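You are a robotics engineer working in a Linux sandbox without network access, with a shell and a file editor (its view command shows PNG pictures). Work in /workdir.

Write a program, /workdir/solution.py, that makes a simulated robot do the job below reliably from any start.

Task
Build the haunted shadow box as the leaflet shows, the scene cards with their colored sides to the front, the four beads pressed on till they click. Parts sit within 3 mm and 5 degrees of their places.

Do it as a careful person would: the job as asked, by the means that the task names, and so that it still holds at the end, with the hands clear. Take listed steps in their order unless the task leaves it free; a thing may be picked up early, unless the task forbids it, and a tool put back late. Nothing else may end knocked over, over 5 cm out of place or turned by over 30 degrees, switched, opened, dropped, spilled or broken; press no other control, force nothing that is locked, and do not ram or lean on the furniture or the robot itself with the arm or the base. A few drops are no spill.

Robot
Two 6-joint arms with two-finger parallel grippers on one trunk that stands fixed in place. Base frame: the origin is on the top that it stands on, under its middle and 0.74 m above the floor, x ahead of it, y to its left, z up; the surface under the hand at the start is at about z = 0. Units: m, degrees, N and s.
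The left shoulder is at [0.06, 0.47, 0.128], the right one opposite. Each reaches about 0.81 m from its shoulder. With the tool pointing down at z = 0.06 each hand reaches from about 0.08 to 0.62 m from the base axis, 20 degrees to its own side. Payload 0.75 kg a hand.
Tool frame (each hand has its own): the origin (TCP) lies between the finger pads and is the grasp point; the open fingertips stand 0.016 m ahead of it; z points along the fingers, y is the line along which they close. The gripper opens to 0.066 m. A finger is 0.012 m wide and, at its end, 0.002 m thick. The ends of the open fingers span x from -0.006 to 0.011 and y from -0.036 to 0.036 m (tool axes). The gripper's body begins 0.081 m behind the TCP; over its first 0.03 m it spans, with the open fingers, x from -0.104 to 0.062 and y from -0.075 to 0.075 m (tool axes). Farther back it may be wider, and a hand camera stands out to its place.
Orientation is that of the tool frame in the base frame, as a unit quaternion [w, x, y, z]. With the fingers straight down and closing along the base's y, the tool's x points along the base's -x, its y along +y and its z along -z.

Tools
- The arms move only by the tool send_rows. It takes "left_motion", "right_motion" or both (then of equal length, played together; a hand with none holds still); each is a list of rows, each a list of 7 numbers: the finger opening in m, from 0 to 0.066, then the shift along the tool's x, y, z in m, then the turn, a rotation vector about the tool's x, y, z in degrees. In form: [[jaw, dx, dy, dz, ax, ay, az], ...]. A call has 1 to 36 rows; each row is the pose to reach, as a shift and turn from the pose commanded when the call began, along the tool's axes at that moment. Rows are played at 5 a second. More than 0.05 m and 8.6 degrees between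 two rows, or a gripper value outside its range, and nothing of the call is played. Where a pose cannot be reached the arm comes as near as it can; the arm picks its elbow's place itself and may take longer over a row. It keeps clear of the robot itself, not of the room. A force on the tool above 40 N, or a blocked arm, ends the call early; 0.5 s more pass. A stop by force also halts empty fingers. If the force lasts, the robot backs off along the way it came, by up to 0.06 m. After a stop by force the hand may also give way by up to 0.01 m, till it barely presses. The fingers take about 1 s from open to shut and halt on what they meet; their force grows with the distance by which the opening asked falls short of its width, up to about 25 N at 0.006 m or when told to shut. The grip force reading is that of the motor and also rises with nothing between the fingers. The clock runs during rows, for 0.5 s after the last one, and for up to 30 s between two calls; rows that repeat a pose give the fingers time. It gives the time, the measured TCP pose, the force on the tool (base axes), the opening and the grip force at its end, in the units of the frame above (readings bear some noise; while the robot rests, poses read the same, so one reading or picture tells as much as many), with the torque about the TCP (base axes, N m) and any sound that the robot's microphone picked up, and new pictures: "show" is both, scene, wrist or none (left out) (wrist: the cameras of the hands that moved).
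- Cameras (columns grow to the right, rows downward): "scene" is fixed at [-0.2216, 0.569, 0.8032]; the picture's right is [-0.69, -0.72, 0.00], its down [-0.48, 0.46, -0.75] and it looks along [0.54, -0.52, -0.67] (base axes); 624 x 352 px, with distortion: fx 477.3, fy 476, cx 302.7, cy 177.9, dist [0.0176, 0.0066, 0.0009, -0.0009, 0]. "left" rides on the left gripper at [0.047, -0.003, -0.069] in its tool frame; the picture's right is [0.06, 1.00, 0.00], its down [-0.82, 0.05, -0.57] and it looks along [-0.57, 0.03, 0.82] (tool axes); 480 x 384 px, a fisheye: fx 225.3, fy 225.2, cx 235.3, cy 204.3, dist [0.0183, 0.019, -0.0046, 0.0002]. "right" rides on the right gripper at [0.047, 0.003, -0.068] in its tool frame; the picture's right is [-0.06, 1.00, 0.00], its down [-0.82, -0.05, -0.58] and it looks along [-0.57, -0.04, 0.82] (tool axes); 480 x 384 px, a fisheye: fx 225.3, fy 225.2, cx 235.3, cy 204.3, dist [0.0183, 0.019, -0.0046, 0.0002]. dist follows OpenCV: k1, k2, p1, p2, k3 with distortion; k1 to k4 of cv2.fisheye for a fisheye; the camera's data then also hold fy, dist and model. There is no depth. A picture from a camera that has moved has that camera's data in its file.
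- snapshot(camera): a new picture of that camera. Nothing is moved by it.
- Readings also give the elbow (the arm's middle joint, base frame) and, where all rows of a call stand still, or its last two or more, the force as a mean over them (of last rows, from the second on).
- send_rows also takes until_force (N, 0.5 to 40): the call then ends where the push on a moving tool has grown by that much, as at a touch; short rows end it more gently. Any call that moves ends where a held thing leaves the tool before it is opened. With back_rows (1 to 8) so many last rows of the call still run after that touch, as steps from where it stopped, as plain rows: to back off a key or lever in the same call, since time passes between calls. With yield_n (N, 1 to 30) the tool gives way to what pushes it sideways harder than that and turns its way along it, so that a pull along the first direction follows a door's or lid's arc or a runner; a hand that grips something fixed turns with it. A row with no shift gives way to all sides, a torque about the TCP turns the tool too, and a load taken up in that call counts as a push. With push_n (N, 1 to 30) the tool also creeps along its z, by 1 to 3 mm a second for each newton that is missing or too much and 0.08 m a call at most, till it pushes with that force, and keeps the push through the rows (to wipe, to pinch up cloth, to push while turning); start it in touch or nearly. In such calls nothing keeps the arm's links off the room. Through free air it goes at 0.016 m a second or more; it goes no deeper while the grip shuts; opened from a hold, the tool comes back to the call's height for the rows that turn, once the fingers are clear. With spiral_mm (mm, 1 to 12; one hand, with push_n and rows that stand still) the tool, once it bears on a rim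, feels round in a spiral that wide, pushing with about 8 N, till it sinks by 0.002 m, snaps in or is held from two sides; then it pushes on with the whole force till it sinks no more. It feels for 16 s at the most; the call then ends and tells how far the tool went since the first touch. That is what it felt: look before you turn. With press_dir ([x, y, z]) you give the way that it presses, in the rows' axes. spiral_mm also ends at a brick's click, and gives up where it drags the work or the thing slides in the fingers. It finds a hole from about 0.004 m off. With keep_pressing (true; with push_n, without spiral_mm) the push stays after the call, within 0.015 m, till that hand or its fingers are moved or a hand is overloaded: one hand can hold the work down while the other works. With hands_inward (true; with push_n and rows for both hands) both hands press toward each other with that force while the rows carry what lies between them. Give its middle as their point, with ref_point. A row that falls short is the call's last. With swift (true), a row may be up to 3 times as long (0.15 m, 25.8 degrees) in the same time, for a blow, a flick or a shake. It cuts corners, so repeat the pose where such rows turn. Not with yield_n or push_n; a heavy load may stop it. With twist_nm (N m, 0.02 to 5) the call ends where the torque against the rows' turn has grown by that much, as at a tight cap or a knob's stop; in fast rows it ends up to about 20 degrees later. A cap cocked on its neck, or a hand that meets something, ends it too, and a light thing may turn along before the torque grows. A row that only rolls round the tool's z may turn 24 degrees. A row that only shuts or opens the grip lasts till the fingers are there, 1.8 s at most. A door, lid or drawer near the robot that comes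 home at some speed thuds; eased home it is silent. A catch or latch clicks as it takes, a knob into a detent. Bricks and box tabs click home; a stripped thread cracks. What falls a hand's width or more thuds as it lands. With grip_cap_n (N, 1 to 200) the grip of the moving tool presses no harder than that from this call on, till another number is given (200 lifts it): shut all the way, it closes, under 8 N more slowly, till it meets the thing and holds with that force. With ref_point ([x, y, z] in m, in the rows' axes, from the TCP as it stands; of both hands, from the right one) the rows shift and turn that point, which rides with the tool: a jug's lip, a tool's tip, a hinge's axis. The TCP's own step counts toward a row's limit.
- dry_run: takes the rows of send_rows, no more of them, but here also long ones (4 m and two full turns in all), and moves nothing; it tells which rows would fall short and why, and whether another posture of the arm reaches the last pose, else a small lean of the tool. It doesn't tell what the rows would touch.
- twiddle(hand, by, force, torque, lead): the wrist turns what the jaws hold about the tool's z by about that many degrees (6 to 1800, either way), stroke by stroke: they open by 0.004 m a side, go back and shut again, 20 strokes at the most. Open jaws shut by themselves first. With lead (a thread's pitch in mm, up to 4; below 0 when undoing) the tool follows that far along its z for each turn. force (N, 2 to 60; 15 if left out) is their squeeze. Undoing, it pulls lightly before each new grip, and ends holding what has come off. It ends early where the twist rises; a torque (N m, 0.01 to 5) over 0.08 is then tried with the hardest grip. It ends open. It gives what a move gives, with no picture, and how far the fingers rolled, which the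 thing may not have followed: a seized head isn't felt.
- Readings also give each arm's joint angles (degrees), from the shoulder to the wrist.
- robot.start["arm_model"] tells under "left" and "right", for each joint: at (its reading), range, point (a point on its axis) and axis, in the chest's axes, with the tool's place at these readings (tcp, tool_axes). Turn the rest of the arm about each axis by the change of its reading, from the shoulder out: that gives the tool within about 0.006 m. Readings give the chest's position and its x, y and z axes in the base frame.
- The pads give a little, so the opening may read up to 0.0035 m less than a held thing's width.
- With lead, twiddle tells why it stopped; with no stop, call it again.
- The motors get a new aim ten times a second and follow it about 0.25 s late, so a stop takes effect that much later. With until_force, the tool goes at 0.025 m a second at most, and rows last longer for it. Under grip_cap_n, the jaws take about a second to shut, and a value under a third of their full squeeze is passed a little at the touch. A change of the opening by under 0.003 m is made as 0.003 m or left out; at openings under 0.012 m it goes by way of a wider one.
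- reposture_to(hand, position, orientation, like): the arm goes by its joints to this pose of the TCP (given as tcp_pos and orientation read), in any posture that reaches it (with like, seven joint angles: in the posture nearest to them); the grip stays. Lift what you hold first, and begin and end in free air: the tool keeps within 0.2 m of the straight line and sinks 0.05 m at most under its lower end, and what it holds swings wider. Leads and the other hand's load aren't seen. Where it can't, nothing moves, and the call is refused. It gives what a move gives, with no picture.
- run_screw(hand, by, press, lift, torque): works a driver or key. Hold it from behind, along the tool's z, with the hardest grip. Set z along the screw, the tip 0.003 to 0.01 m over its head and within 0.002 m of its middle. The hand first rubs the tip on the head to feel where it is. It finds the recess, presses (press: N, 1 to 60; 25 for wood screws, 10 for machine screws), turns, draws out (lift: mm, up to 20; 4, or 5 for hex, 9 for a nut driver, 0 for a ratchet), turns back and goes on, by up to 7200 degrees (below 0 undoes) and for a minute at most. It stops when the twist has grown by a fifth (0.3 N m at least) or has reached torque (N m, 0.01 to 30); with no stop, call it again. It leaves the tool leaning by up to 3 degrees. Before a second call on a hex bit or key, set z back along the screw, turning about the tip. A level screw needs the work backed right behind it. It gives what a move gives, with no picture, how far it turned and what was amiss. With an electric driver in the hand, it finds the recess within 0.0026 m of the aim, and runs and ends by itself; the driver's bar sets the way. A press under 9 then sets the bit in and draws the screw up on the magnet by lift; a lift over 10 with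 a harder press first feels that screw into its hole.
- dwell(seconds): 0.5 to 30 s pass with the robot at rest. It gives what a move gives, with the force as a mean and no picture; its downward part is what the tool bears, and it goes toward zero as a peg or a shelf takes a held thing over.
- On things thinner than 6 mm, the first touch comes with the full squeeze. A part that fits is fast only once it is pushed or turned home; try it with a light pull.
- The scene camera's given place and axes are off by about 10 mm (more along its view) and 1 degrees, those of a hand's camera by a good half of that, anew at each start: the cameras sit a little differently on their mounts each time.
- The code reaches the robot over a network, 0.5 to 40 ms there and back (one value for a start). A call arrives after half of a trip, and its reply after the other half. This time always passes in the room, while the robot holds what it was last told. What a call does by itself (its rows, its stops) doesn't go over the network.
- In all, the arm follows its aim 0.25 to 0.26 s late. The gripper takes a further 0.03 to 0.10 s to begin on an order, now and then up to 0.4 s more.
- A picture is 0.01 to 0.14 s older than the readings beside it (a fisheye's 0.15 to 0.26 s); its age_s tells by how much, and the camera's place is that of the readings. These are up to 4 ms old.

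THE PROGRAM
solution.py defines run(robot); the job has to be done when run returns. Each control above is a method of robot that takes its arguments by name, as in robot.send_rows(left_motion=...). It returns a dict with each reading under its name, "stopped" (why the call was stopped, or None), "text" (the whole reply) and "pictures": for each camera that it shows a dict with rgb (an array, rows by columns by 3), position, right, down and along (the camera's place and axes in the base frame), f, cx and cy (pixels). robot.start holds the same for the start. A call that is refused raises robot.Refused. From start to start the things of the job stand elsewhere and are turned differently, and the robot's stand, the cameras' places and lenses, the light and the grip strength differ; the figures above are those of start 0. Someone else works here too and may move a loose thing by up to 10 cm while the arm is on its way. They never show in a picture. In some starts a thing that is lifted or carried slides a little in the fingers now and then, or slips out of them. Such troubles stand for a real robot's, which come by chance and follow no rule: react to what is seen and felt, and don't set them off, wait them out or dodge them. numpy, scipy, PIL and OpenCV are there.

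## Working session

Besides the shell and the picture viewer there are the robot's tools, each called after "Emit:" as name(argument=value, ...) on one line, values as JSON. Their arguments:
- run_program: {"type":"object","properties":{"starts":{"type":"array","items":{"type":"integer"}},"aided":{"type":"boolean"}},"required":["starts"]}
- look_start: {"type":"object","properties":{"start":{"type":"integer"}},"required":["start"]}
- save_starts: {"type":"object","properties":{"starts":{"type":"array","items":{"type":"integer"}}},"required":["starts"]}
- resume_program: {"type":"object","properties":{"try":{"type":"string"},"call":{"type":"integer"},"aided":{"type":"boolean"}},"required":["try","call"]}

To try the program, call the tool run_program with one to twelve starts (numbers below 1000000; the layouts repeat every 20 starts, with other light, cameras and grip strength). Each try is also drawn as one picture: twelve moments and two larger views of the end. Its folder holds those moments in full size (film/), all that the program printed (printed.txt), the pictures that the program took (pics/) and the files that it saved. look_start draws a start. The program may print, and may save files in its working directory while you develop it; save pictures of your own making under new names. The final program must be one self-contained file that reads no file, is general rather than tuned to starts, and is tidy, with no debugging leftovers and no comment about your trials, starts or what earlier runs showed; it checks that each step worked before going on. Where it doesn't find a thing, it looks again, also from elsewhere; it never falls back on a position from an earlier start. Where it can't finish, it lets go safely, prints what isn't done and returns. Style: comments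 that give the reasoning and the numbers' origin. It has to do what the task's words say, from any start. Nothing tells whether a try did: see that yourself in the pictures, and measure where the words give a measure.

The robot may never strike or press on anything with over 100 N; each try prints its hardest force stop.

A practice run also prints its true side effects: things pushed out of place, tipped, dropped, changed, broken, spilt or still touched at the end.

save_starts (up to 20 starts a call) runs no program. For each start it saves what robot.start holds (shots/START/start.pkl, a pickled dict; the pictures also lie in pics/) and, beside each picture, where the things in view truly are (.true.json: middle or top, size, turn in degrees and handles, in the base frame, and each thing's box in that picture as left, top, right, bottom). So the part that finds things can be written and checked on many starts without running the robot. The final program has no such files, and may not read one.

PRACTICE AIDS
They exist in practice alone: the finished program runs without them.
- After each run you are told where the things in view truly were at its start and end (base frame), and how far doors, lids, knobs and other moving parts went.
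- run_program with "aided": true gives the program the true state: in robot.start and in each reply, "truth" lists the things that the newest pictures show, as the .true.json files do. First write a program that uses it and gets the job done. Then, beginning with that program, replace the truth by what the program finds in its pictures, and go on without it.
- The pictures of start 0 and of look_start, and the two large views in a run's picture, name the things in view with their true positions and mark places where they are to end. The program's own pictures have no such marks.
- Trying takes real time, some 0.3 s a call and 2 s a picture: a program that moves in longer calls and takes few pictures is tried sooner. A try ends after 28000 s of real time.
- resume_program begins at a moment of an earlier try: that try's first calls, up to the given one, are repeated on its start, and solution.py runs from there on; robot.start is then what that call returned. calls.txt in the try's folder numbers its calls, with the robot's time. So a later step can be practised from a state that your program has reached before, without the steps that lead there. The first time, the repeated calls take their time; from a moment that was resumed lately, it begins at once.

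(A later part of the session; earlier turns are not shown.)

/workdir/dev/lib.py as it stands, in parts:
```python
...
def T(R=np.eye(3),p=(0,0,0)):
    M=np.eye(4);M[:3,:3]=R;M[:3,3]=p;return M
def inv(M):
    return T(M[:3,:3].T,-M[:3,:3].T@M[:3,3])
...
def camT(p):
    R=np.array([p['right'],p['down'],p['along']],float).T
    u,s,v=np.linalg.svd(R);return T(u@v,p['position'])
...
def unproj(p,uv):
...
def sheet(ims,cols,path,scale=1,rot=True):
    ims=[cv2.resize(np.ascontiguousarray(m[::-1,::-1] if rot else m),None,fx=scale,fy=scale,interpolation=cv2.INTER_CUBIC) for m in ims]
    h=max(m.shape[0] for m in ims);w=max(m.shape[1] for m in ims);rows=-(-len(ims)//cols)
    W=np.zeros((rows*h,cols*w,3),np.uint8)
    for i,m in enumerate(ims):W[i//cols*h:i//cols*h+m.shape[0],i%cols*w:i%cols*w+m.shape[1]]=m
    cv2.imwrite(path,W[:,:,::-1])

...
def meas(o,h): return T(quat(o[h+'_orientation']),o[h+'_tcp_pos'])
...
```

View /workdir/v/a.png

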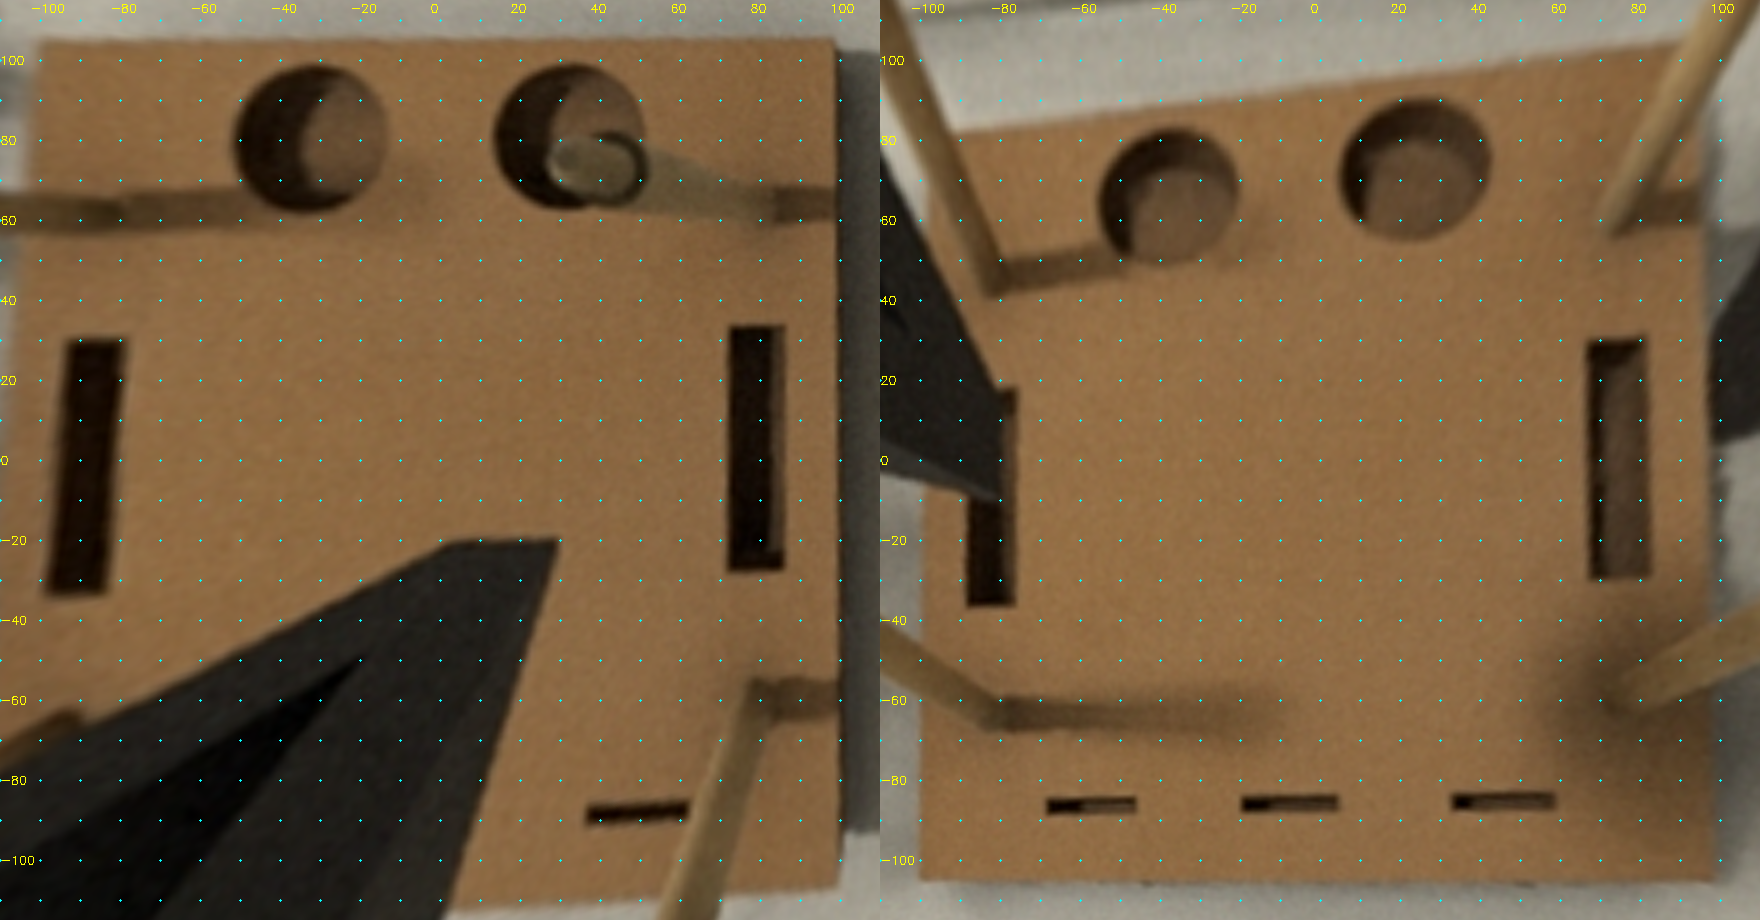

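```bash
cd /workdir/dev; cat > a_geom.py <<'EOF'
import cv2
import numpy as np
from scipy.spatial.transform import Rotation

# Lengths are in mm and angles in degrees; poses are 4x4 matrices.

X, Y, Z = np.eye(3)


def turn(vector):
    """Rotation matrix of a rotation vector in degrees."""
    return cv2.Rodrigues(np.radians(np.asarray(vector, float)))[0]


def turn_of(matrix):
    """Rotation vector in degrees of a rotation matrix or a pose."""
    return Rotation.from_matrix(matrix[:3, :3]).as_rotvec(degrees=True)


def pose(place=(0, 0, 0), rotation=np.eye(3)):
    out = np.eye(4)
    out[:3, :3], out[:3, 3] = rotation, place
    return out


def inverse(p):
    return pose(-p[:3, :3].T @ p[:3, 3], p[:3, :3].T)


def apply(p, points):
    return np.asarray(points, float) @ p[:3, :3].T + p[:3, 3]


def twist(six):
    """Pose of a shift and a rotation vector."""
    return pose(six[:3], turn(six[3:]))


def twist_of(p):
    return np.r_[p[:3, 3], turn_of(p)]


def unit(v):
    v = np.asarray(v, float)
    return v / (np.linalg.norm(v, axis=-1, keepdims=True) + 1e-12)


def norm(v):
    return float(np.linalg.norm(v))
EOF
cat > b_shape.py <<'EOF'
from a_geom import *


class Shape:
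    """What a picture can show of a rigid thing: points along its edges, marks on its faces for their
    colour, and boxes that stand for it where it hides something else."""

    def __init__(self):
        self.rows, self.mark_rows, self.box_rows = [], [], []

    def sample(self, at, along, face, other, paint, radius=0, dark=0, width=99):
        """A point on the edge between two faces (given by their normals). With a radius, the point lies
        on the axis of a round body and stands for its outline. dark: a hole lies beyond the edge.
        width: that of the narrower face."""
        self.rows.append(np.r_[at, unit(along), unit(face), unit(other), PAINT_NAMES.index(paint), radius, dark, width])

    def edge(self, a, b, face, other, paint, step=5, **more):
        a, b = np.array(a, float), np.array(b, float)
        n = max(1, int(norm(b - a) / step + 0.37))
        for k in range(n):
            self.sample(a + (b - a) * (k + 0.75) / (n + 0.5), b - a, face, other, paint, **more)

    def block(self, low, high, paint, step=5, foot=True, solid=True):
        low, high = np.array(low, float), np.array(high, float)
        for i in range(3):
            j, k = (i + 1) % 3, (i + 2) % 3
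            for sj in (-1, 1):
                for sk in (-1, 1):
                    a = low.copy()
                    a[j], a[k] = (high if sj > 0 else low)[j], (high if sk > 0 else low)[k]
                    b = a.copy()
                    b[i] = high[i]
                    if foot or b[2] > low[2]:
                        self.edge(a, b, sj * np.eye(3)[j], sk * np.eye(3)[k], paint, step,
                                  width=min((high - low)[[j, k]]))
        if solid:
            self.solid(low, high)

    def slot(self, middle, half_x, half_y, paint, step=4):
        """The rim of a rectangular hole in a top face."""
        m = np.array(middle, float)
        for s in (-1, 1):
            for along, across in ((half_x * X, half_y * Y), (half_y * Y, half_x * X)):
                self.edge(m + s * across - along, m + s * across + along, Z, -s * across, paint, step, dark=1)

    def ring(self, middle, radius, paint, n=20, hole=False, face=Z, dark=0):
        """The rim of an upright cylinder or of a round hole."""
        for a in np.arange(n) * 2 * np.pi / n:
            out = np.array([np.cos(a), np.sin(a), 0])
            self.sample(middle + radius * out, np.cross(Z, out), face, -out if hole else out, paint, dark=dark)

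    def rod(self, foot, length, radius, paint, n, top_radius=None):
        """The two side outlines of an upright cylinder or cone."""
        for t in (np.arange(n) + 0.75) / (n + 0.5):
            r = radius if top_radius is None else radius + t * (top_radius - radius)
            for s in (-1, 1):
                self.sample(foot + t * length * Z, Z, Z, Z, paint, radius=s * r)

    def plate(self, outline, half, paint, step=3, hole=False, closed=True):
        """A flat piece across x, 2 * half thick, with an outline that runs anticlockwise in y and z."""
        outline = np.array(outline, float)
        for a, b in list(zip(outline, np.roll(outline, -1, 0)))[:None if closed else -1]:
            out = np.array([0, b[1] - a[1], a[0] - b[0]]) * (-1 if hole else 1)
            for s in (-1, 1):
                self.edge([s * half, *a], [s * half, *b], s * X, out, paint, step, width=2 * half)

    def mark(self, xs, ys, zs, face, paint):
        for at in np.array(np.meshgrid(xs, ys, zs), float).reshape(3, -1).T:
            self.mark_rows.append(np.r_[at, unit(face), PAINT_NAMES.index(paint)])

    def solid(self, low, high):
        self.box_rows.append((low, high))

    def done(self):
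        rows = np.array(self.rows, float).reshape(-1, 16)
        self.at, self.along, self.face, self.other = (rows[:, i:i + 3] for i in (0, 3, 6, 9))
        self.paint, self.radius, self.dark, self.width = rows[:, 12].astype(int), rows[:, 13], rows[:, 14], rows[:, 15]
        self.marks = np.array(self.mark_rows, float).reshape(-1, 7)
        self.boxes = np.array(self.box_rows, float).reshape(-1, 2, 3)
        return self


# Colours against the white table: log(red/green), log(blue/green), the leeway in these two, and the
# least and most brightness.
PAINTS = {
    "brown": (0.33, -0.42, 0.13, 0.10, 1.10),
    "wood": (0.18, -0.33, 0.12, 0.20, 1.30),
    "orange": (0.70, -0.60, 0.28, 0.08, 1.10),
    "slate": (0.00, 0.08, 0.12, 0.08, 0.50),
    "black": (0.00, 0.03, 0.13, 0.00, 0.42),
    "white": (0.00, 0.00, 0.09, 0.35, 2.00),
    "green": (-0.35, -0.55, 0.25, 0.08, 0.90),
    "blue": (-0.35, 0.42, 0.25, 0.05, 0.80),
    "purple": (0.30, 0.50, 0.25, 0.05, 0.70),
    "flame": (0.30, -0.90, 0.30, 0.25, 1.30),
    "any": (0.00, 0.00, 99.0, 0.00, 9.00),
}
PAINT_NAMES = list(PAINTS)
PAINT_TABLE = np.array(list(PAINTS.values()), np.float32)
EOF
cat > d_vision.py <<'EOF'
from b_shape import *


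class Node:
    """A frame that hangs on a parent frame (or on the world), with the shape that it carries."""

    def __init__(self, name, local, parent=None, shape=None):
        self.name, self.local, self.parent, self.shape = name, local, parent, shape

    def world(self):
        return self.local if self.parent is None else self.parent.world() @ self.local

    def chain(self):
        return [self] + (self.parent.chain() if self.parent else [])

    def hang(self, parent):
        """Change the parent and stay in place."""
        here = self.world()
        self.parent, self.local = parent, here if parent is None else inverse(parent.world()) @ here


def lookup(image, pixels):
    flat = pixels.reshape(-1, pixels.shape[-2], 2).astype(np.float32)
    out = cv2.remap(image, flat[..., 0], flat[..., 1], cv2.INTER_LINEAR, borderMode=cv2.BORDER_REPLICATE)
    return out.reshape(pixels.shape[:-1] + image.shape[2:])


def paint_match(rgb, paint):
    """0 to 1: how well white-balanced colours agree with paints. The 0.05 keeps the grain of dark
    places out of the ratios."""
    log = np.log(np.maximum(rgb, 0) + 0.05)
    red, blue, leeway, least, most = np.moveaxis(PAINT_TABLE[paint], -1, 0)
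    light = rgb.mean(-1)
    off = ((log[..., 0] - log[..., 1] - red) ** 2 + (log[..., 2] - log[..., 1] - blue) ** 2 / 2) / leeway ** 2
    return np.exp(-0.5 * (off + (np.maximum(least - light, 0) / 0.06) ** 2 + (np.maximum(light - most, 0) / 0.1) ** 2))


class View:
    """A picture of a hand's fisheye camera, and the node of that camera."""

    def __init__(self, picture, camera):
        self.camera, self.raw = camera, picture["rgb"]
        self.focal = np.array([picture["f"], picture["fy"]])
        self.centre = np.array([picture["cx"], picture["cy"]])
        self.dist = np.array(picture["dist"], float)
        rgb = cv2.GaussianBlur(self.raw.astype(np.float32), (0, 0), 0.6)
        self.rgb = rgb / self.white(rgb)
        rows, columns = np.indices(rgb.shape[:2])
        # The lens lights a circle 1.19 focal lengths in radius.
        self.open = (np.hypot(columns - self.centre[0], rows - self.centre[1]) < 1.14 * self.focal[0]).astype(np.float32)
        self.open[:3], self.open[-3:], self.open[:, :3], self.open[:, -3:] = 0, 0, 0, 0
        self.own = set()
        self.maps = {}

    @staticmethod
    def white(rgb):
        """The colour of the table, the room's walls and the leaflet: the bright pixels with the most blue."""
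        pixels = rgb[::4, ::4].reshape(-1, 3) + 1
        pixels = pixels[pixels[:, 2] >= np.percentile(pixels[:, 2], 88)]
        return np.median(pixels, 0)

    def project(self, points):
        """Pixels of points in the camera's frame."""
        r = np.hypot(points[..., 0], points[..., 1]) + 1e-9
        t = np.arctan2(r, points[..., 2])
        k, t2 = self.dist.astype(points.dtype), t * t
        scale = t * (1 + t2 * (k[0] + t2 * (k[1] + t2 * (k[2] + t2 * k[3])))) / r
        return points[..., :2] * scale[..., None] * self.focal.astype(points.dtype) + self.centre.astype(points.dtype)

    def pixels(self, world_points):
        return self.project(apply(inverse(self.camera.world()), world_points))

    def cover(self, world_points, margin):
        """Blank out what a convex body close to the lens hides. Lines bend in a fisheye picture, so the
        hull is taken in a flat projection and then bent."""
        points = apply(inverse(self.camera.world()), world_points)
        hull = cv2.convexHull((points[:, :2] / np.maximum(points[:, 2:], 1)).astype(np.float32), returnPoints=False)[:, 0]
        rays = unit(points[hull])
        t = np.linspace(0, 1, 12)[None, :, None]
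        outline = self.project((rays[:, None] * (1 - t) + np.roll(rays, -1, 0)[:, None] * t).reshape(-1, 3))
        outline = np.round(outline * 16).astype(np.int32)
        cv2.fillPoly(self.open, [outline], 0, shift=4)
        cv2.polylines(self.open, [outline], True, 0, 2 * margin + 1, shift=4)

    def edge_map(self, blur):
        """Edges as a field of doubled angles: a model edge scores where it runs along them, while
        clutter averages out."""
        if "edges" not in self.maps:
            log = np.log(self.rgb + 0.08)
            light = log.mean(2, keepdims=True)
            channels = np.concatenate([light, 1.5 * (log - light)], 2)
            gx, gy = (cv2.Sobel(channels, cv2.CV_32F, i, 1 - i) / 8 for i in (1, 0))
            xx, xy, yy = (gx * gx).sum(2), (gx * gy).sum(2), (gy * gy).sum(2)
            self.maps["edges"] = np.dstack([xx - yy, 2 * xy]) * (self.open / (xx + yy + 0.04 ** 2))[..., None]
        if blur not in self.maps:
            self.maps[blur] = cv2.GaussianBlur(self.maps["edges"], (0, 0), blur) * np.sqrt(1 + blur ** 2 / 2).astype(np.float32)
        return self.maps[blur]

    def paint_map(self, paint, blur):
        if ("paint", paint) not in self.maps:
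            self.maps["paint", paint] = (paint_match(self.rgb, paint) * self.open + 0.3 * (1 - self.open)).astype(np.float32)
        if (paint, blur) not in self.maps:
            self.maps[paint, blur] = cv2.GaussianBlur(self.maps["paint", paint], (0, 0), blur)
        return self.maps[paint, blur]


def hidden(points, eye, nodes, own=None):
    """Which world points lie behind the boxes of these nodes. The boxes of the points' own node are
    shrunk so that its surface stays in view, the others are grown to keep off their outlines."""
    out = np.zeros(len(points), bool)
    for node in nodes:
        if not len(node.shape.boxes):
            continue
        back = inverse(node.world())
        start, ends = apply(back, eye), apply(back, points)
        grow = -0.3 if node is own else 0.6
        low, high = node.shape.boxes[:, 0] - grow, node.shape.boxes[:, 1] + grow
        rate = 1 / (ends - start + 1e-9)
        a, b = (low.min(0) - start) * rate, (high.max(0) - start) * rate
        near = np.flatnonzero(np.minimum(a, b).max(1) < np.minimum(np.maximum(a, b).min(1), 1))
        if len(near):
            a, b = (low - start) * rate[near, None], (high - start) * rate[near, None]
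            enter, leave = np.minimum(a, b).max(2), np.maximum(a, b).min(2)
            out[near] |= ((enter < leave) & (enter < 1) & (leave > 0)).any(1)
    return out


class Outline:
    """The edge points of a node that a view should show."""

    def __init__(self, view, node, scene, masked=True):
        self.view, self.node = view, node
        shape, world = node.shape, node.world()
        eye = view.camera.world()[:3, 3]
        self.index = np.arange(len(shape.at))
        at = self.local_points()
        sight = apply(inverse(world), eye) - at
        distance = np.linalg.norm(sight, axis=1)
        sight = sight / distance[:, None]
        face, other = (sight * shape.face).sum(1), (sight * shape.other).sum(1)
        is_round = shape.radius != 0
        # An edge between two faces that are both in view is faint; it counts only where the narrower
        # face is 4 pixels wide, so that it isn't mixed up with the outline beside it.
        crease = (np.minimum(face, other) > 0) & ~is_round
        wide = np.minimum(face, other) * shape.width * view.focal[0] / distance > 4
        keep = is_round | ((np.maximum(face, other) > 0.03) & (~crease | wide | (shape.width > 90)))
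        keep &= np.abs((sight * shape.along).sum(1)) < 0.96
        # The way from the edge into the face that is turned more to the camera.
        first = ((face > other) | (shape.dark > 0))[:, None]
        front, rear = np.where(first, shape.face, shape.other), np.where(first, shape.other, shape.face)
        inward = np.where(is_round[:, None], shape.at - at, front * (front * rear).sum(1)[:, None] - rear)
        self.index, self.inward, self.crease = np.flatnonzero(keep), unit(inward[keep]), crease[keep]
        points, pixels, _ = self.place()
        seen = np.ones(len(points), bool)
        if len(points):
            seen = ~hidden(points, eye, [n for n in scene if n not in view.own], node)
            if masked:
                seen &= lookup(view.open, pixels[None])[0] > 0.99
        self.keep(seen)

    def keep(self, which):
        self.index, self.inward, self.crease = self.index[which], self.inward[which], self.crease[which]

    def local_points(self):
        shape, i = self.node.shape, self.index
        at, radius = shape.at[i], shape.radius[i, None]
        sight = apply(inverse(self.node.world()), self.view.camera.world()[:3, 3]) - at
        sight[:, 2] = 0
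        lean = np.minimum(np.abs(radius) / (np.linalg.norm(sight, axis=1, keepdims=True) + 1e-9), 1)
        sight = unit(sight)
        return at + radius * np.sqrt(1 - lean ** 2) * np.cross(Z, sight) + np.abs(radius) * lean * sight

    def place(self):
        """World points, their pixels, and the edges' outward normals in the picture."""
        local, world = self.local_points(), self.node.world()
        to_camera = inverse(self.view.camera.world()) @ world
        pixels, along, inward = self.view.project(apply(to_camera, np.array(
            [local, local + 0.1 * self.node.shape.along[self.index], local + 0.1 * self.inward])))
        normal = unit((along - pixels)[:, ::-1] * [1, -1])
        normal *= np.where(((inward - pixels) * normal).sum(1) > 0, -1, 1)[:, None]
        return apply(world, local), pixels, normal

    def measure(self, reach):
        """Seek each edge in the picture, up to reach pixels along its normal."""
        shape, view = self.node.shape, self.view
        _, pixels, normal = self.place()
        n = int(2 * reach)
        steps = np.arange(-n - 5, n + 6) * 0.5
        line = pixels[:, None] + normal[:, None] * steps[:, None]
        side = 1.3 * (normal[:, ::-1] * [1, -1])[:, None]
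        colour = (lookup(view.rgb, line) + lookup(view.rgb, line + side) + lookup(view.rgb, line - side)) / 3
        step = colour[:, 6:-2] - colour[:, 2:-6]
        slope = np.linalg.norm(colour[:, 5:-3] - colour[:, 3:-5], axis=2)
        # A change of hue counts for more than one of brightness, which may be a shadow.
        ratio = step / (colour[:, 4:-4] + 0.1)
        light = ratio.mean(2)
        contrast = np.sqrt(light ** 2 + 3 * ((ratio - light[..., None]) ** 2).sum(2))
        merit = contrast / (contrast + 0.15) * (contrast > 0.05)
        merit *= 0.1 + 0.9 * paint_match(colour[:, :-8], shape.paint[self.index, None]) ** 0.5
        merit *= (shape.dark[self.index, None] == 0) | (light < 0)
        before, peak, after = slope[:, :-2], slope[:, 1:-1], slope[:, 2:]
        steps = steps[5:-5]
        merit = merit[:, 1:-1] * ((peak >= before) & (peak > after))
        best = np.argmax(merit * np.exp(-0.5 * (steps / (0.6 * reach)) ** 2), 1)
        i = np.arange(len(best))
        before, peak, after = before[i, best], peak[i, best], after[i, best]
        offset = steps[best] + 0.25 * np.clip((after - before) / (2 * peak - before - after + 1e-9), -1, 1)
        self.found, self.normal = pixels + normal * offset[:, None], normal
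        self.merit = merit[i, best]

    def residual(self):
        """World points, how far (pixels) the found edges lie from them, and how that changes with them."""
        points = apply(self.node.world(), self.local_points())
        back = inverse(self.view.camera.world())
        moved = self.view.project(apply(back, points + 0.01 * np.vstack([[0, 0, 0], np.eye(3)])[:, None]))
        self.miss = ((self.found - moved[0]) * self.normal).sum(1)
        return points, self.miss, (((moved[1:] - moved[0]) * self.normal).sum(2) / 0.01).T

    def good(self):
        return (np.abs(self.miss) < 0.9) & (self.merit > 0.12)


class Fit:
    """Moves the free nodes until the edges of the targets lie on those in the views.

    free maps a node to the six spreads (mm, degrees, in its own axes) by which it may differ from
    where it is when the fit is made; scene holds all that can hide something."""

    def __init__(self, views, targets, free, scene, masked=True):
        self.views, self.targets, self.scene, self.masked = views, targets, scene, masked
        self.free = list(free)
        self.spread = np.maximum(np.array(list(free.values()), float).ravel(), 1e-3)
        self.prior = [node.local.copy() for node in self.free]

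    def state(self):
        return [node.local.copy() for node in self.free]

    def restore(self, state):
        for node, local in zip(self.free, state):
            node.local = local.copy()

    def drift(self):
        return np.concatenate([twist_of(inverse(p) @ node.local) for node, p in zip(self.free, self.prior)])

    def look(self):
        outlines = [Outline(view, node, self.scene, self.masked) for view in self.views for node in self.targets]
        self.outlines = [o for o in outlines if len(o.index)]

    def rows(self, outline):
        points, miss, gradient = outline.residual()
        jacobian = np.zeros((len(miss), len(self.spread)))
        for k, node in enumerate(self.free):
            sign = (node in outline.node.chain()) - (node in outline.view.camera.chain())
            if sign:
                world = node.world()
                jacobian[:, 6 * k:6 * k + 3] = sign * gradient @ world[:3, :3]
                jacobian[:, 6 * k + 3:6 * k + 6] = sign * np.radians(np.cross(points - world[:3, 3], gradient) @ world[:3, :3])
        return jacobian, miss

    def run(self, reaches=(5, 3, 2, 1.5)):
        self.covariance = np.diag(self.spread ** 2)
        for k, reach in enumerate(reaches):
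            if k in (0, len(reaches) - 2):
                self.look()
            for outline in self.outlines:
                outline.measure(reach)
            for scale in (0.4 * reach, 0.25 * reach):
                matrix, pull = np.diag(self.spread ** -2.0), -self.drift() / self.spread ** 2
                for outline in self.outlines:
                    jacobian, miss = self.rows(outline)
                    # Neighbouring points share their errors, so each counts as good to 0.7 pixels only.
                    weight = outline.merit / (1 + (miss / scale) ** 2) / 0.7 ** 2
                    matrix += jacobian.T @ (jacobian * weight[:, None])
                    pull += jacobian.T @ (miss * weight)
                self.covariance = np.linalg.inv(matrix)
                for node, step in zip(self.free, (self.covariance @ pull).reshape(-1, 6)):
                    node.local = node.local @ twist(step)
        for outline in self.outlines:
            outline.residual()
        return self

    def support(self, *nodes):
        """The share of the edge points in view that lie on an edge in the pictures, and their number."""
        good = [o.good() for o in self.outlines if not nodes or o.node in nodes]
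        good = np.concatenate(good) if good else np.zeros(0)
        return good.sum() / max(len(good), 1), int(good.sum())

    def doubt(self, node):
        k = 6 * self.free.index(node)
        return np.sqrt(np.diag(self.covariance)[k:k + 6])


def candidates(views, targets, mover, spread, scene, count=1500, keep=3):
    """Poses of the mover, within spread of where it is, at which the targets' edges and colours agree best
    with the views: a random search that narrows round the best few."""
    random = np.random.default_rng(0)
    spread, frame, sets = np.array(spread, float), mover.world(), []
    for view in views:
        eye = view.camera.world()
        edges, marks = [], []
        for node in targets:
            outline = Outline(view, node, scene, masked=False)
            points, _, normal = outline.place()
            edges.append(np.c_[points, normal[:, 0] ** 2 - normal[:, 1] ** 2, 2 * normal[:, 0] * normal[:, 1]][~outline.crease | (node.shape.dark[outline.index] > 0)])
            world, own = node.world(), node.shape.marks
            at = apply(world, own[:, :3])
            seen = ((eye[:3, 3] - at) * (own[:, 3:6] @ world[:3, :3].T)).sum(1) > 0
            seen &= ~hidden(at, eye[:3, 3], [n for n in scene if n not in view.own], node)
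            marks.append(np.c_[at, own[:, 6]][seen])
        edges, marks = random.permutation(np.vstack(edges))[:140], random.permutation(np.vstack(marks))[:60]
        sign = (mover in targets[0].chain()) - (mover in view.camera.chain())
        if sign and len(edges):
            points = apply(inverse(frame), np.vstack([edges[:, :3], marks[:, :3]])).astype(np.float32)
            sets.append((view, sign, inverse(eye) @ frame, points, edges[:, 3:].astype(np.float32), marks[:, 3].astype(int)))
    if not sets:
        return [mover.local.copy()]

    def score(trials, blur):
        rotations = Rotation.from_rotvec(trials[:, 3:], degrees=True).as_matrix()
        total = -0.01 * ((trials / np.maximum(spread, 1e-3)) ** 2).sum(1)
        for view, sign, to_camera, points, angles, paints in sets:
            r, t = rotations, trials[:, :3]
            if sign < 0:
                r = r.transpose(0, 2, 1)
                t = -np.einsum("nij,nj->ni", r, t)
            r, t = (to_camera[:3, :3] @ r).astype(np.float32), apply(to_camera, t).astype(np.float32)
            pixels = view.project(points @ r.transpose(0, 2, 1) + t[:, None])
            total += (lookup(view.edge_map(blur), pixels[:, :len(angles)]) * angles).sum(2).mean(1) / len(sets)
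            for paint in set(paints):
                total += lookup(view.paint_map(paint, blur), pixels[:, len(angles):][:, paints == paint]).sum(1) * 0.7 / len(paints) / len(sets)
        return total

    def image_gap(a, b):
        view, sign, to_camera, points = sets[0][:4]
        at = [view.project(apply(to_camera @ (twist(x) if sign > 0 else inverse(twist(x))), points[::5])) for x in (a, b)]
        return np.median(np.linalg.norm(at[0] - at[1], axis=1))

    # The search starts as blurred as its trials lie apart in the picture.
    extent = np.sqrt(sum(image_gap(np.zeros(6), step) ** 2 for step in np.diag(spread)))
    blurs = [b for b in (8.0, 5.0, 3.0) if b < 0.25 * extent] + [2.0, 1.2]
    trials = random.normal(size=(count, 6)) * spread
    trials[0] = 0
    seeds = []
    for trial in trials[np.argsort(-score(trials, blurs[0]))[:count // 10]]:
        if len(seeds) < keep and all(image_gap(trial, seed) > 1.5 * blurs[0] for seed in seeds):
            seeds.append(trial)
    results = []
    for mean in seeds:
        covariance = np.diag((spread * min(0.6, 2.5 * blurs[0] / extent)) ** 2)
        for blur in np.repeat(blurs, 2):
            trials = mean + random.normal(size=(130, 6)) @ np.linalg.cholesky(covariance + 1e-9 * np.eye(6)).T
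            trials[0] = mean
            scores = score(trials, blur)
            elite = trials[np.argsort(-scores)[:14]]
            covariance = 0.35 * covariance + 0.75 * (elite - mean).T @ (elite - mean) / len(elite)
            mean = elite[:7].mean(0)
        results.append((-scores.max(), mover.local @ twist(mean)))
    return [local for _, local in sorted(results, key=lambda r: r[0])]
EOF
cat > devv.py <<'EOF'
import pickle,time
from d_vision import *
import lib
np.set_printoptions(precision=2,suppress=True,linewidth=170)
def mm(M): M=M.copy();M[:3,3]*=1000;return M
def draw(fit,view,s=2,extra=()):
    im=cv2.resize(np.clip(view.rgb*200,0,255).astype(np.uint8),None,fx=s,fy=s,interpolation=cv2.INTER_CUBIC)
    m=cv2.resize(view.open,None,fx=s,fy=s)<0.5;im[m,2]=np.clip(im[m,2]+40.,0,255)
    for o in fit.outlines:
        if o.view is not view: continue
        _,px,n=o.place();g=o.good() if hasattr(o,'miss') else np.ones(len(px),bool)
        for p,k in zip(px,g): cv2.circle(im,tuple(np.round(((p+.5)*s-.5)*16).astype(int)),int(8*s**.7),(0,255,0) if k else (255,0,0),-1,cv2.LINE_AA,4)
    return im
def ba(fits,build,g,names,free_extra=None,iters=4,verbose=True):
    """adjust geometry g[names]; build(g) must (re)assign shapes of nodes"""
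    for it in range(iters):
        build(g);n=len(names);H=np.eye(n)/3**2;b=np.zeros(n);tot=[]
        for f in fits: f.run((2,1.5) if it else (3,2,1.5))
        D=[[] for f in fits];base=[[o.residual()[1].copy() for o in f.outlines] for f in fits]
        for k in names:
            g2=dict(g);g2[k]+=1e-4;build(g2)
            for f,d,b0 in zip(fits,D,base): d.append(np.concatenate([(m0-o.residual()[1])/1e-4 for o,m0 in zip(f.outlines,b0)]))
        build(g)
        for f,d in zip(fits,D):
            J,r=map(np.concatenate,zip(*[f.rows(o) for o in f.outlines]));w=np.concatenate([o.merit for o in f.outlines])/(1+(r/.4)**2)/.49
            G=np.array(d).T;A=np.linalg.inv(J.T@(J*w[:,None])+np.diag(f.spread**-2.));B=G.T@(J*w[:,None])
            H+=G.T@(G*w[:,None])-B@A@B.T;b+=G.T@(r*w)-B@A@(J.T@(r*w)-f.drift()/f.spread**2);tot.append(r[w>.2])
        C=np.linalg.inv(H);x=C@b
        for k,v in zip(names,x): g[k]+=v*(1.4 if it<iters-1 else 1)
    build(g)
    if verbose: print('rms',np.concatenate(tot).std().round(3),' '.join(f'{k}={g[k]:.2f}±{s:.2f}' for k,s in zip(names,np.sqrt(np.diag(C)))))
    return g
EOF
cat > t_finger.py <<'EOF'
from devv import *
log=pickle.load(open('../runs/008_start0/log.pkl','rb'))
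ims=[]
for i in (20,22,24,27):
    p=log[i];C=lib.inv(lib.meas(p['read'],'right'))@lib.camT(p);print(p['read']['right_opening'])
    im=cv2.resize(((p['rgb']/255.)**.55*255).astype(np.uint8)[110:384,20:300],None,fx=3,fy=3,interpolation=cv2.INTER_CUBIC)
    for x in range(20,300,20):
        for y in range(120,384,20): cv2.circle(im,((x-20)*3+1,(y-110)*3+1),1,(255,0,0),-1)
        cv2.putText(im,str(x),((x-20)*3-10,12),0,.4,(255,0,0))
    for y in range(120,384,20):cv2.putText(im,str(y),(0,(y-110)*3+5),0,.4,(255,0,0))
    ims.append(im)
lib.sheet([ims[0],ims[2]],2,'../v/a.png',1,False)
EOF
python3 t_finger.py
```

```text
0.0659
0.036
0.0158
0.0
```

View /workdir/v/a.png

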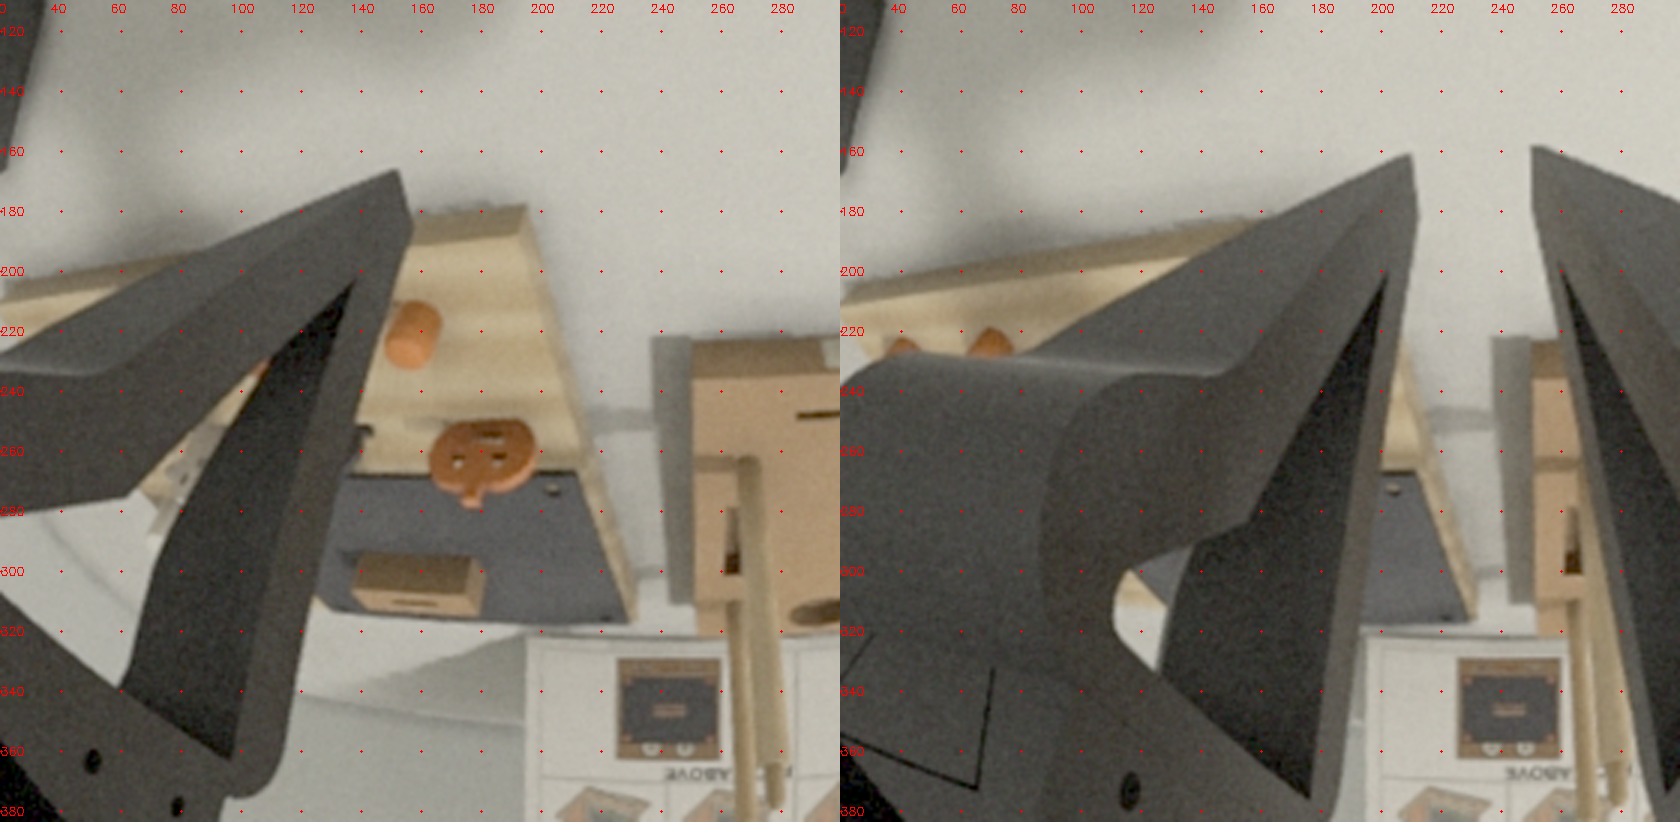

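```bash
cd /workdir/dev; cat > t_finger.py <<'EOF'
from devv import *
log=pickle.load(open('../runs/008_start0/log.pkl','rb'))
p=log[20];C=mm(lib.inv(lib.meas(p['read'],'right'))@lib.camT(p))
def tri(*obs):
    A=np.zeros((3,3));B=np.zeros(3)
    for j,u in obs:
        v=C[:3,:3]@lib.unproj(p,[u])[0];M=np.eye(3)-np.outer(v,v);A+=M;B+=M@(C[:3,3]+[0,j/2,0])
    return np.linalg.solve(A,B)
for n,a,b in [('near',(152.5,166),(210,160.5)),('far',(157,186),(212,181)),('hole',(97,363),(176,376)),('h2',(62,275),(156,284)),('knee',(52,235),(148,234)),('screw',(50.5,363.5),(116.5,373)),('apex',(138,202),(202,199))]:
    print(n,tri((65.9,a),(15.8,b)))
def px(x,y,i,j): return [479-(x-432*i)/.9,383-(y-345.6*j)/.9]
print('carr',tri((15.8,(38,227)),(0,px(1672,502,3,1))),tri((15.8,(82,229)),(0,px(1610,498,3,1))),tri((15.8,(4,268)),(0,px(1695,440,3,1))))
EOF
python3 t_finger.py
```

```text
near [ 9.77 -2.24 15.75]
far [ 0.11 -2.44 15.56]
hole [-16.85  -9.19 -55.62]
h2 [ 11.73  -7.24 -44.09]
knee [ 20.75  -7.14 -39.77]
screw [-14.57 -25.12 -59.25]
apex [ 3.16 -4.19 -2.  ]
carr [ 31.96 -21.21 -48.85] [ 31.95 -10.27 -49.81] [ 29.7  -22.56 -57.22]
```

```bash
cd /workdir/dev; cat > t_finger.py <<'EOF'
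from devv import *
g=dict(xa=8,xb=-2,ya=0,za=16,yo=1.5,xc=-22,yc=7,xd=30,yd=8)
def finger(g,s):
    sh=Shape();m=np.array([1,s,1])
    A,B,C,D,E=[np.array(v)*m for v in ([g['xa'],g['ya'],g['za']],[g['xb'],g['ya'],g['za']],[g['xc'],g['yc'],-55],[g['xd'],g['yd'],-50],[g['xa'],g['yo'],g['za']])]
    sh.edge(A,B,-s*Y,Z,'black',2.2)
    sh.edge(B,B+.85*(C-B),-s*Y,-X+.3*Z,'black',4.2)
    sh.edge(E,E+.7*(D-E),X+.3*Z,s*Y-.3*X,'black',3.3)
    sh.mark([3],[s*2],[10,0,-10],X-s*Y,'black')
    return sh.done()
fits=[];F=[]
def add(pics,h):
    cam=Node('cam',mm(lib.inv(lib.meas(pics[0][1],h))@lib.camT(pics[0][0])))
    for p,o in pics[:1]:
        v=View(p,cam);fs=[Node('f',pose([0,s*o[h+'_opening']*500,0]),None,finger(g,s)) for s in (-1,1)]
        f=Fit([v],fs,{cam:[4,4,4,.5,.5,.5]},[]);cam.local=candidates([v],fs,cam,[4,4,4,.5,.5,.5],[])[0]
    class MF(Fit):
        def look(s): s.outlines=[Outline(v,n,[]) for v,ns in s.pairs for n in ns]
    m=MF([],[],{cam:[4,4,4,.5,.5,.5]},[]);m.prior=f.prior
    m.pairs=[(View(p,cam),[Node('f',pose([0,s*o[h+'_opening']*500,0]),None,finger(g,s)) for s in (-1,1)]) for p,o in pics]
    for v,ns in m.pairs:F.extend(zip(ns,(-1,1)))
    m.run();m.h=h;fits.append(m)
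for s in range(20):
    d=pickle.load(open(f'../shots/{s}/start.pkl','rb'))
    for h in ('left','right'): add([(d['pictures'][h],d)],h)
for s in (0,2,7,9):
    log=pickle.load(open(f'../runs/008_start{s}/log.pkl','rb'))
    add([(p,p['read']) for p in log[20:25]],'right');add([(p,p['read']) for p in log[36:41]],'left')
def build(g):
    S={s:finger(g,s) for s in (-1,1)}
    for n,s in F:n.shape=S[s]
ba(fits,build,g,list(g),iters=8)
D=np.array([np.r_[(f.free[0].local-f.prior[0])[:3,3],f.drift()[3:],f.support()[0]] for f in fits]);print(D[:6],D[-8:],D.mean(0),D.std(0),D[:,6].min(),fits[-1].doubt(fits[-1].free[0]),fits[0].doubt(fits[0].free[0]))
lib.sheet([draw(fits[-1],fits[-1].pairs[i][0]) for i in (0,4)],2,'../v/a.png',.9,False)
EOF
time python3 t_finger.py
```

```text
rms 0.176 xa=8.25±0.55 xb=-1.55±0.55 ya=-0.01±0.04 za=16.69±0.58 yo=1.94±0.24 xc=-27.65±0.59 yc=7.21±0.09 xd=21.51±0.56 yd=31.14±0.43
[[-5.28  1.    4.62  0.24 -0.08 -0.02  0.97]
 [-1.46  1.86  1.45 -0.16  0.2   0.28  1.  ]
 [10.83 -4.44 -4.3   0.23  0.33  0.42  1.  ]
 [11.15  2.62 -6.46  0.18  0.06  0.08  0.99]
 [ 6.87 -5.1  -2.2   0.09  0.19 -0.51  1.  ]
 [-0.03 -1.74 -4.36  0.15 -0.18  0.03  0.96]] [[-1.38  1.75  1.28 -0.14  0.14  0.33  0.98]
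 [-5.69  1.2   4.63  0.37 -0.23  0.01  0.99]
 [ 0.05 -1.79 -4.34  0.19 -0.22  0.16  0.95]
 [ 6.6  -4.99 -2.68  0.23  0.18 -0.49  0.96]
 [ 5.16  5.66  0.06 -0.27  0.68  0.18  0.98]
 [-2.7  -3.02  6.78 -0.2   0.36  0.4   0.99]
 [-4.51 -4.08  2.64 -0.1   0.27  0.07  0.99]
 [-0.75  4.03 13.12 -0.32 -0.42 -0.21  0.99]] [-0.    0.64 -0.01 -0.    0.11  0.11  0.96] [4.97 3.45 5.04 0.23 0.33 0.42 0.05] 0.7285714285714285 [0.16 0.1  0.12 0.09 0.11 0.04] [0.39 0.27 0.21 0.22 0.24 0.08]
real	0m8.400s
user	0m7.942s
sys	0m0.536s
```

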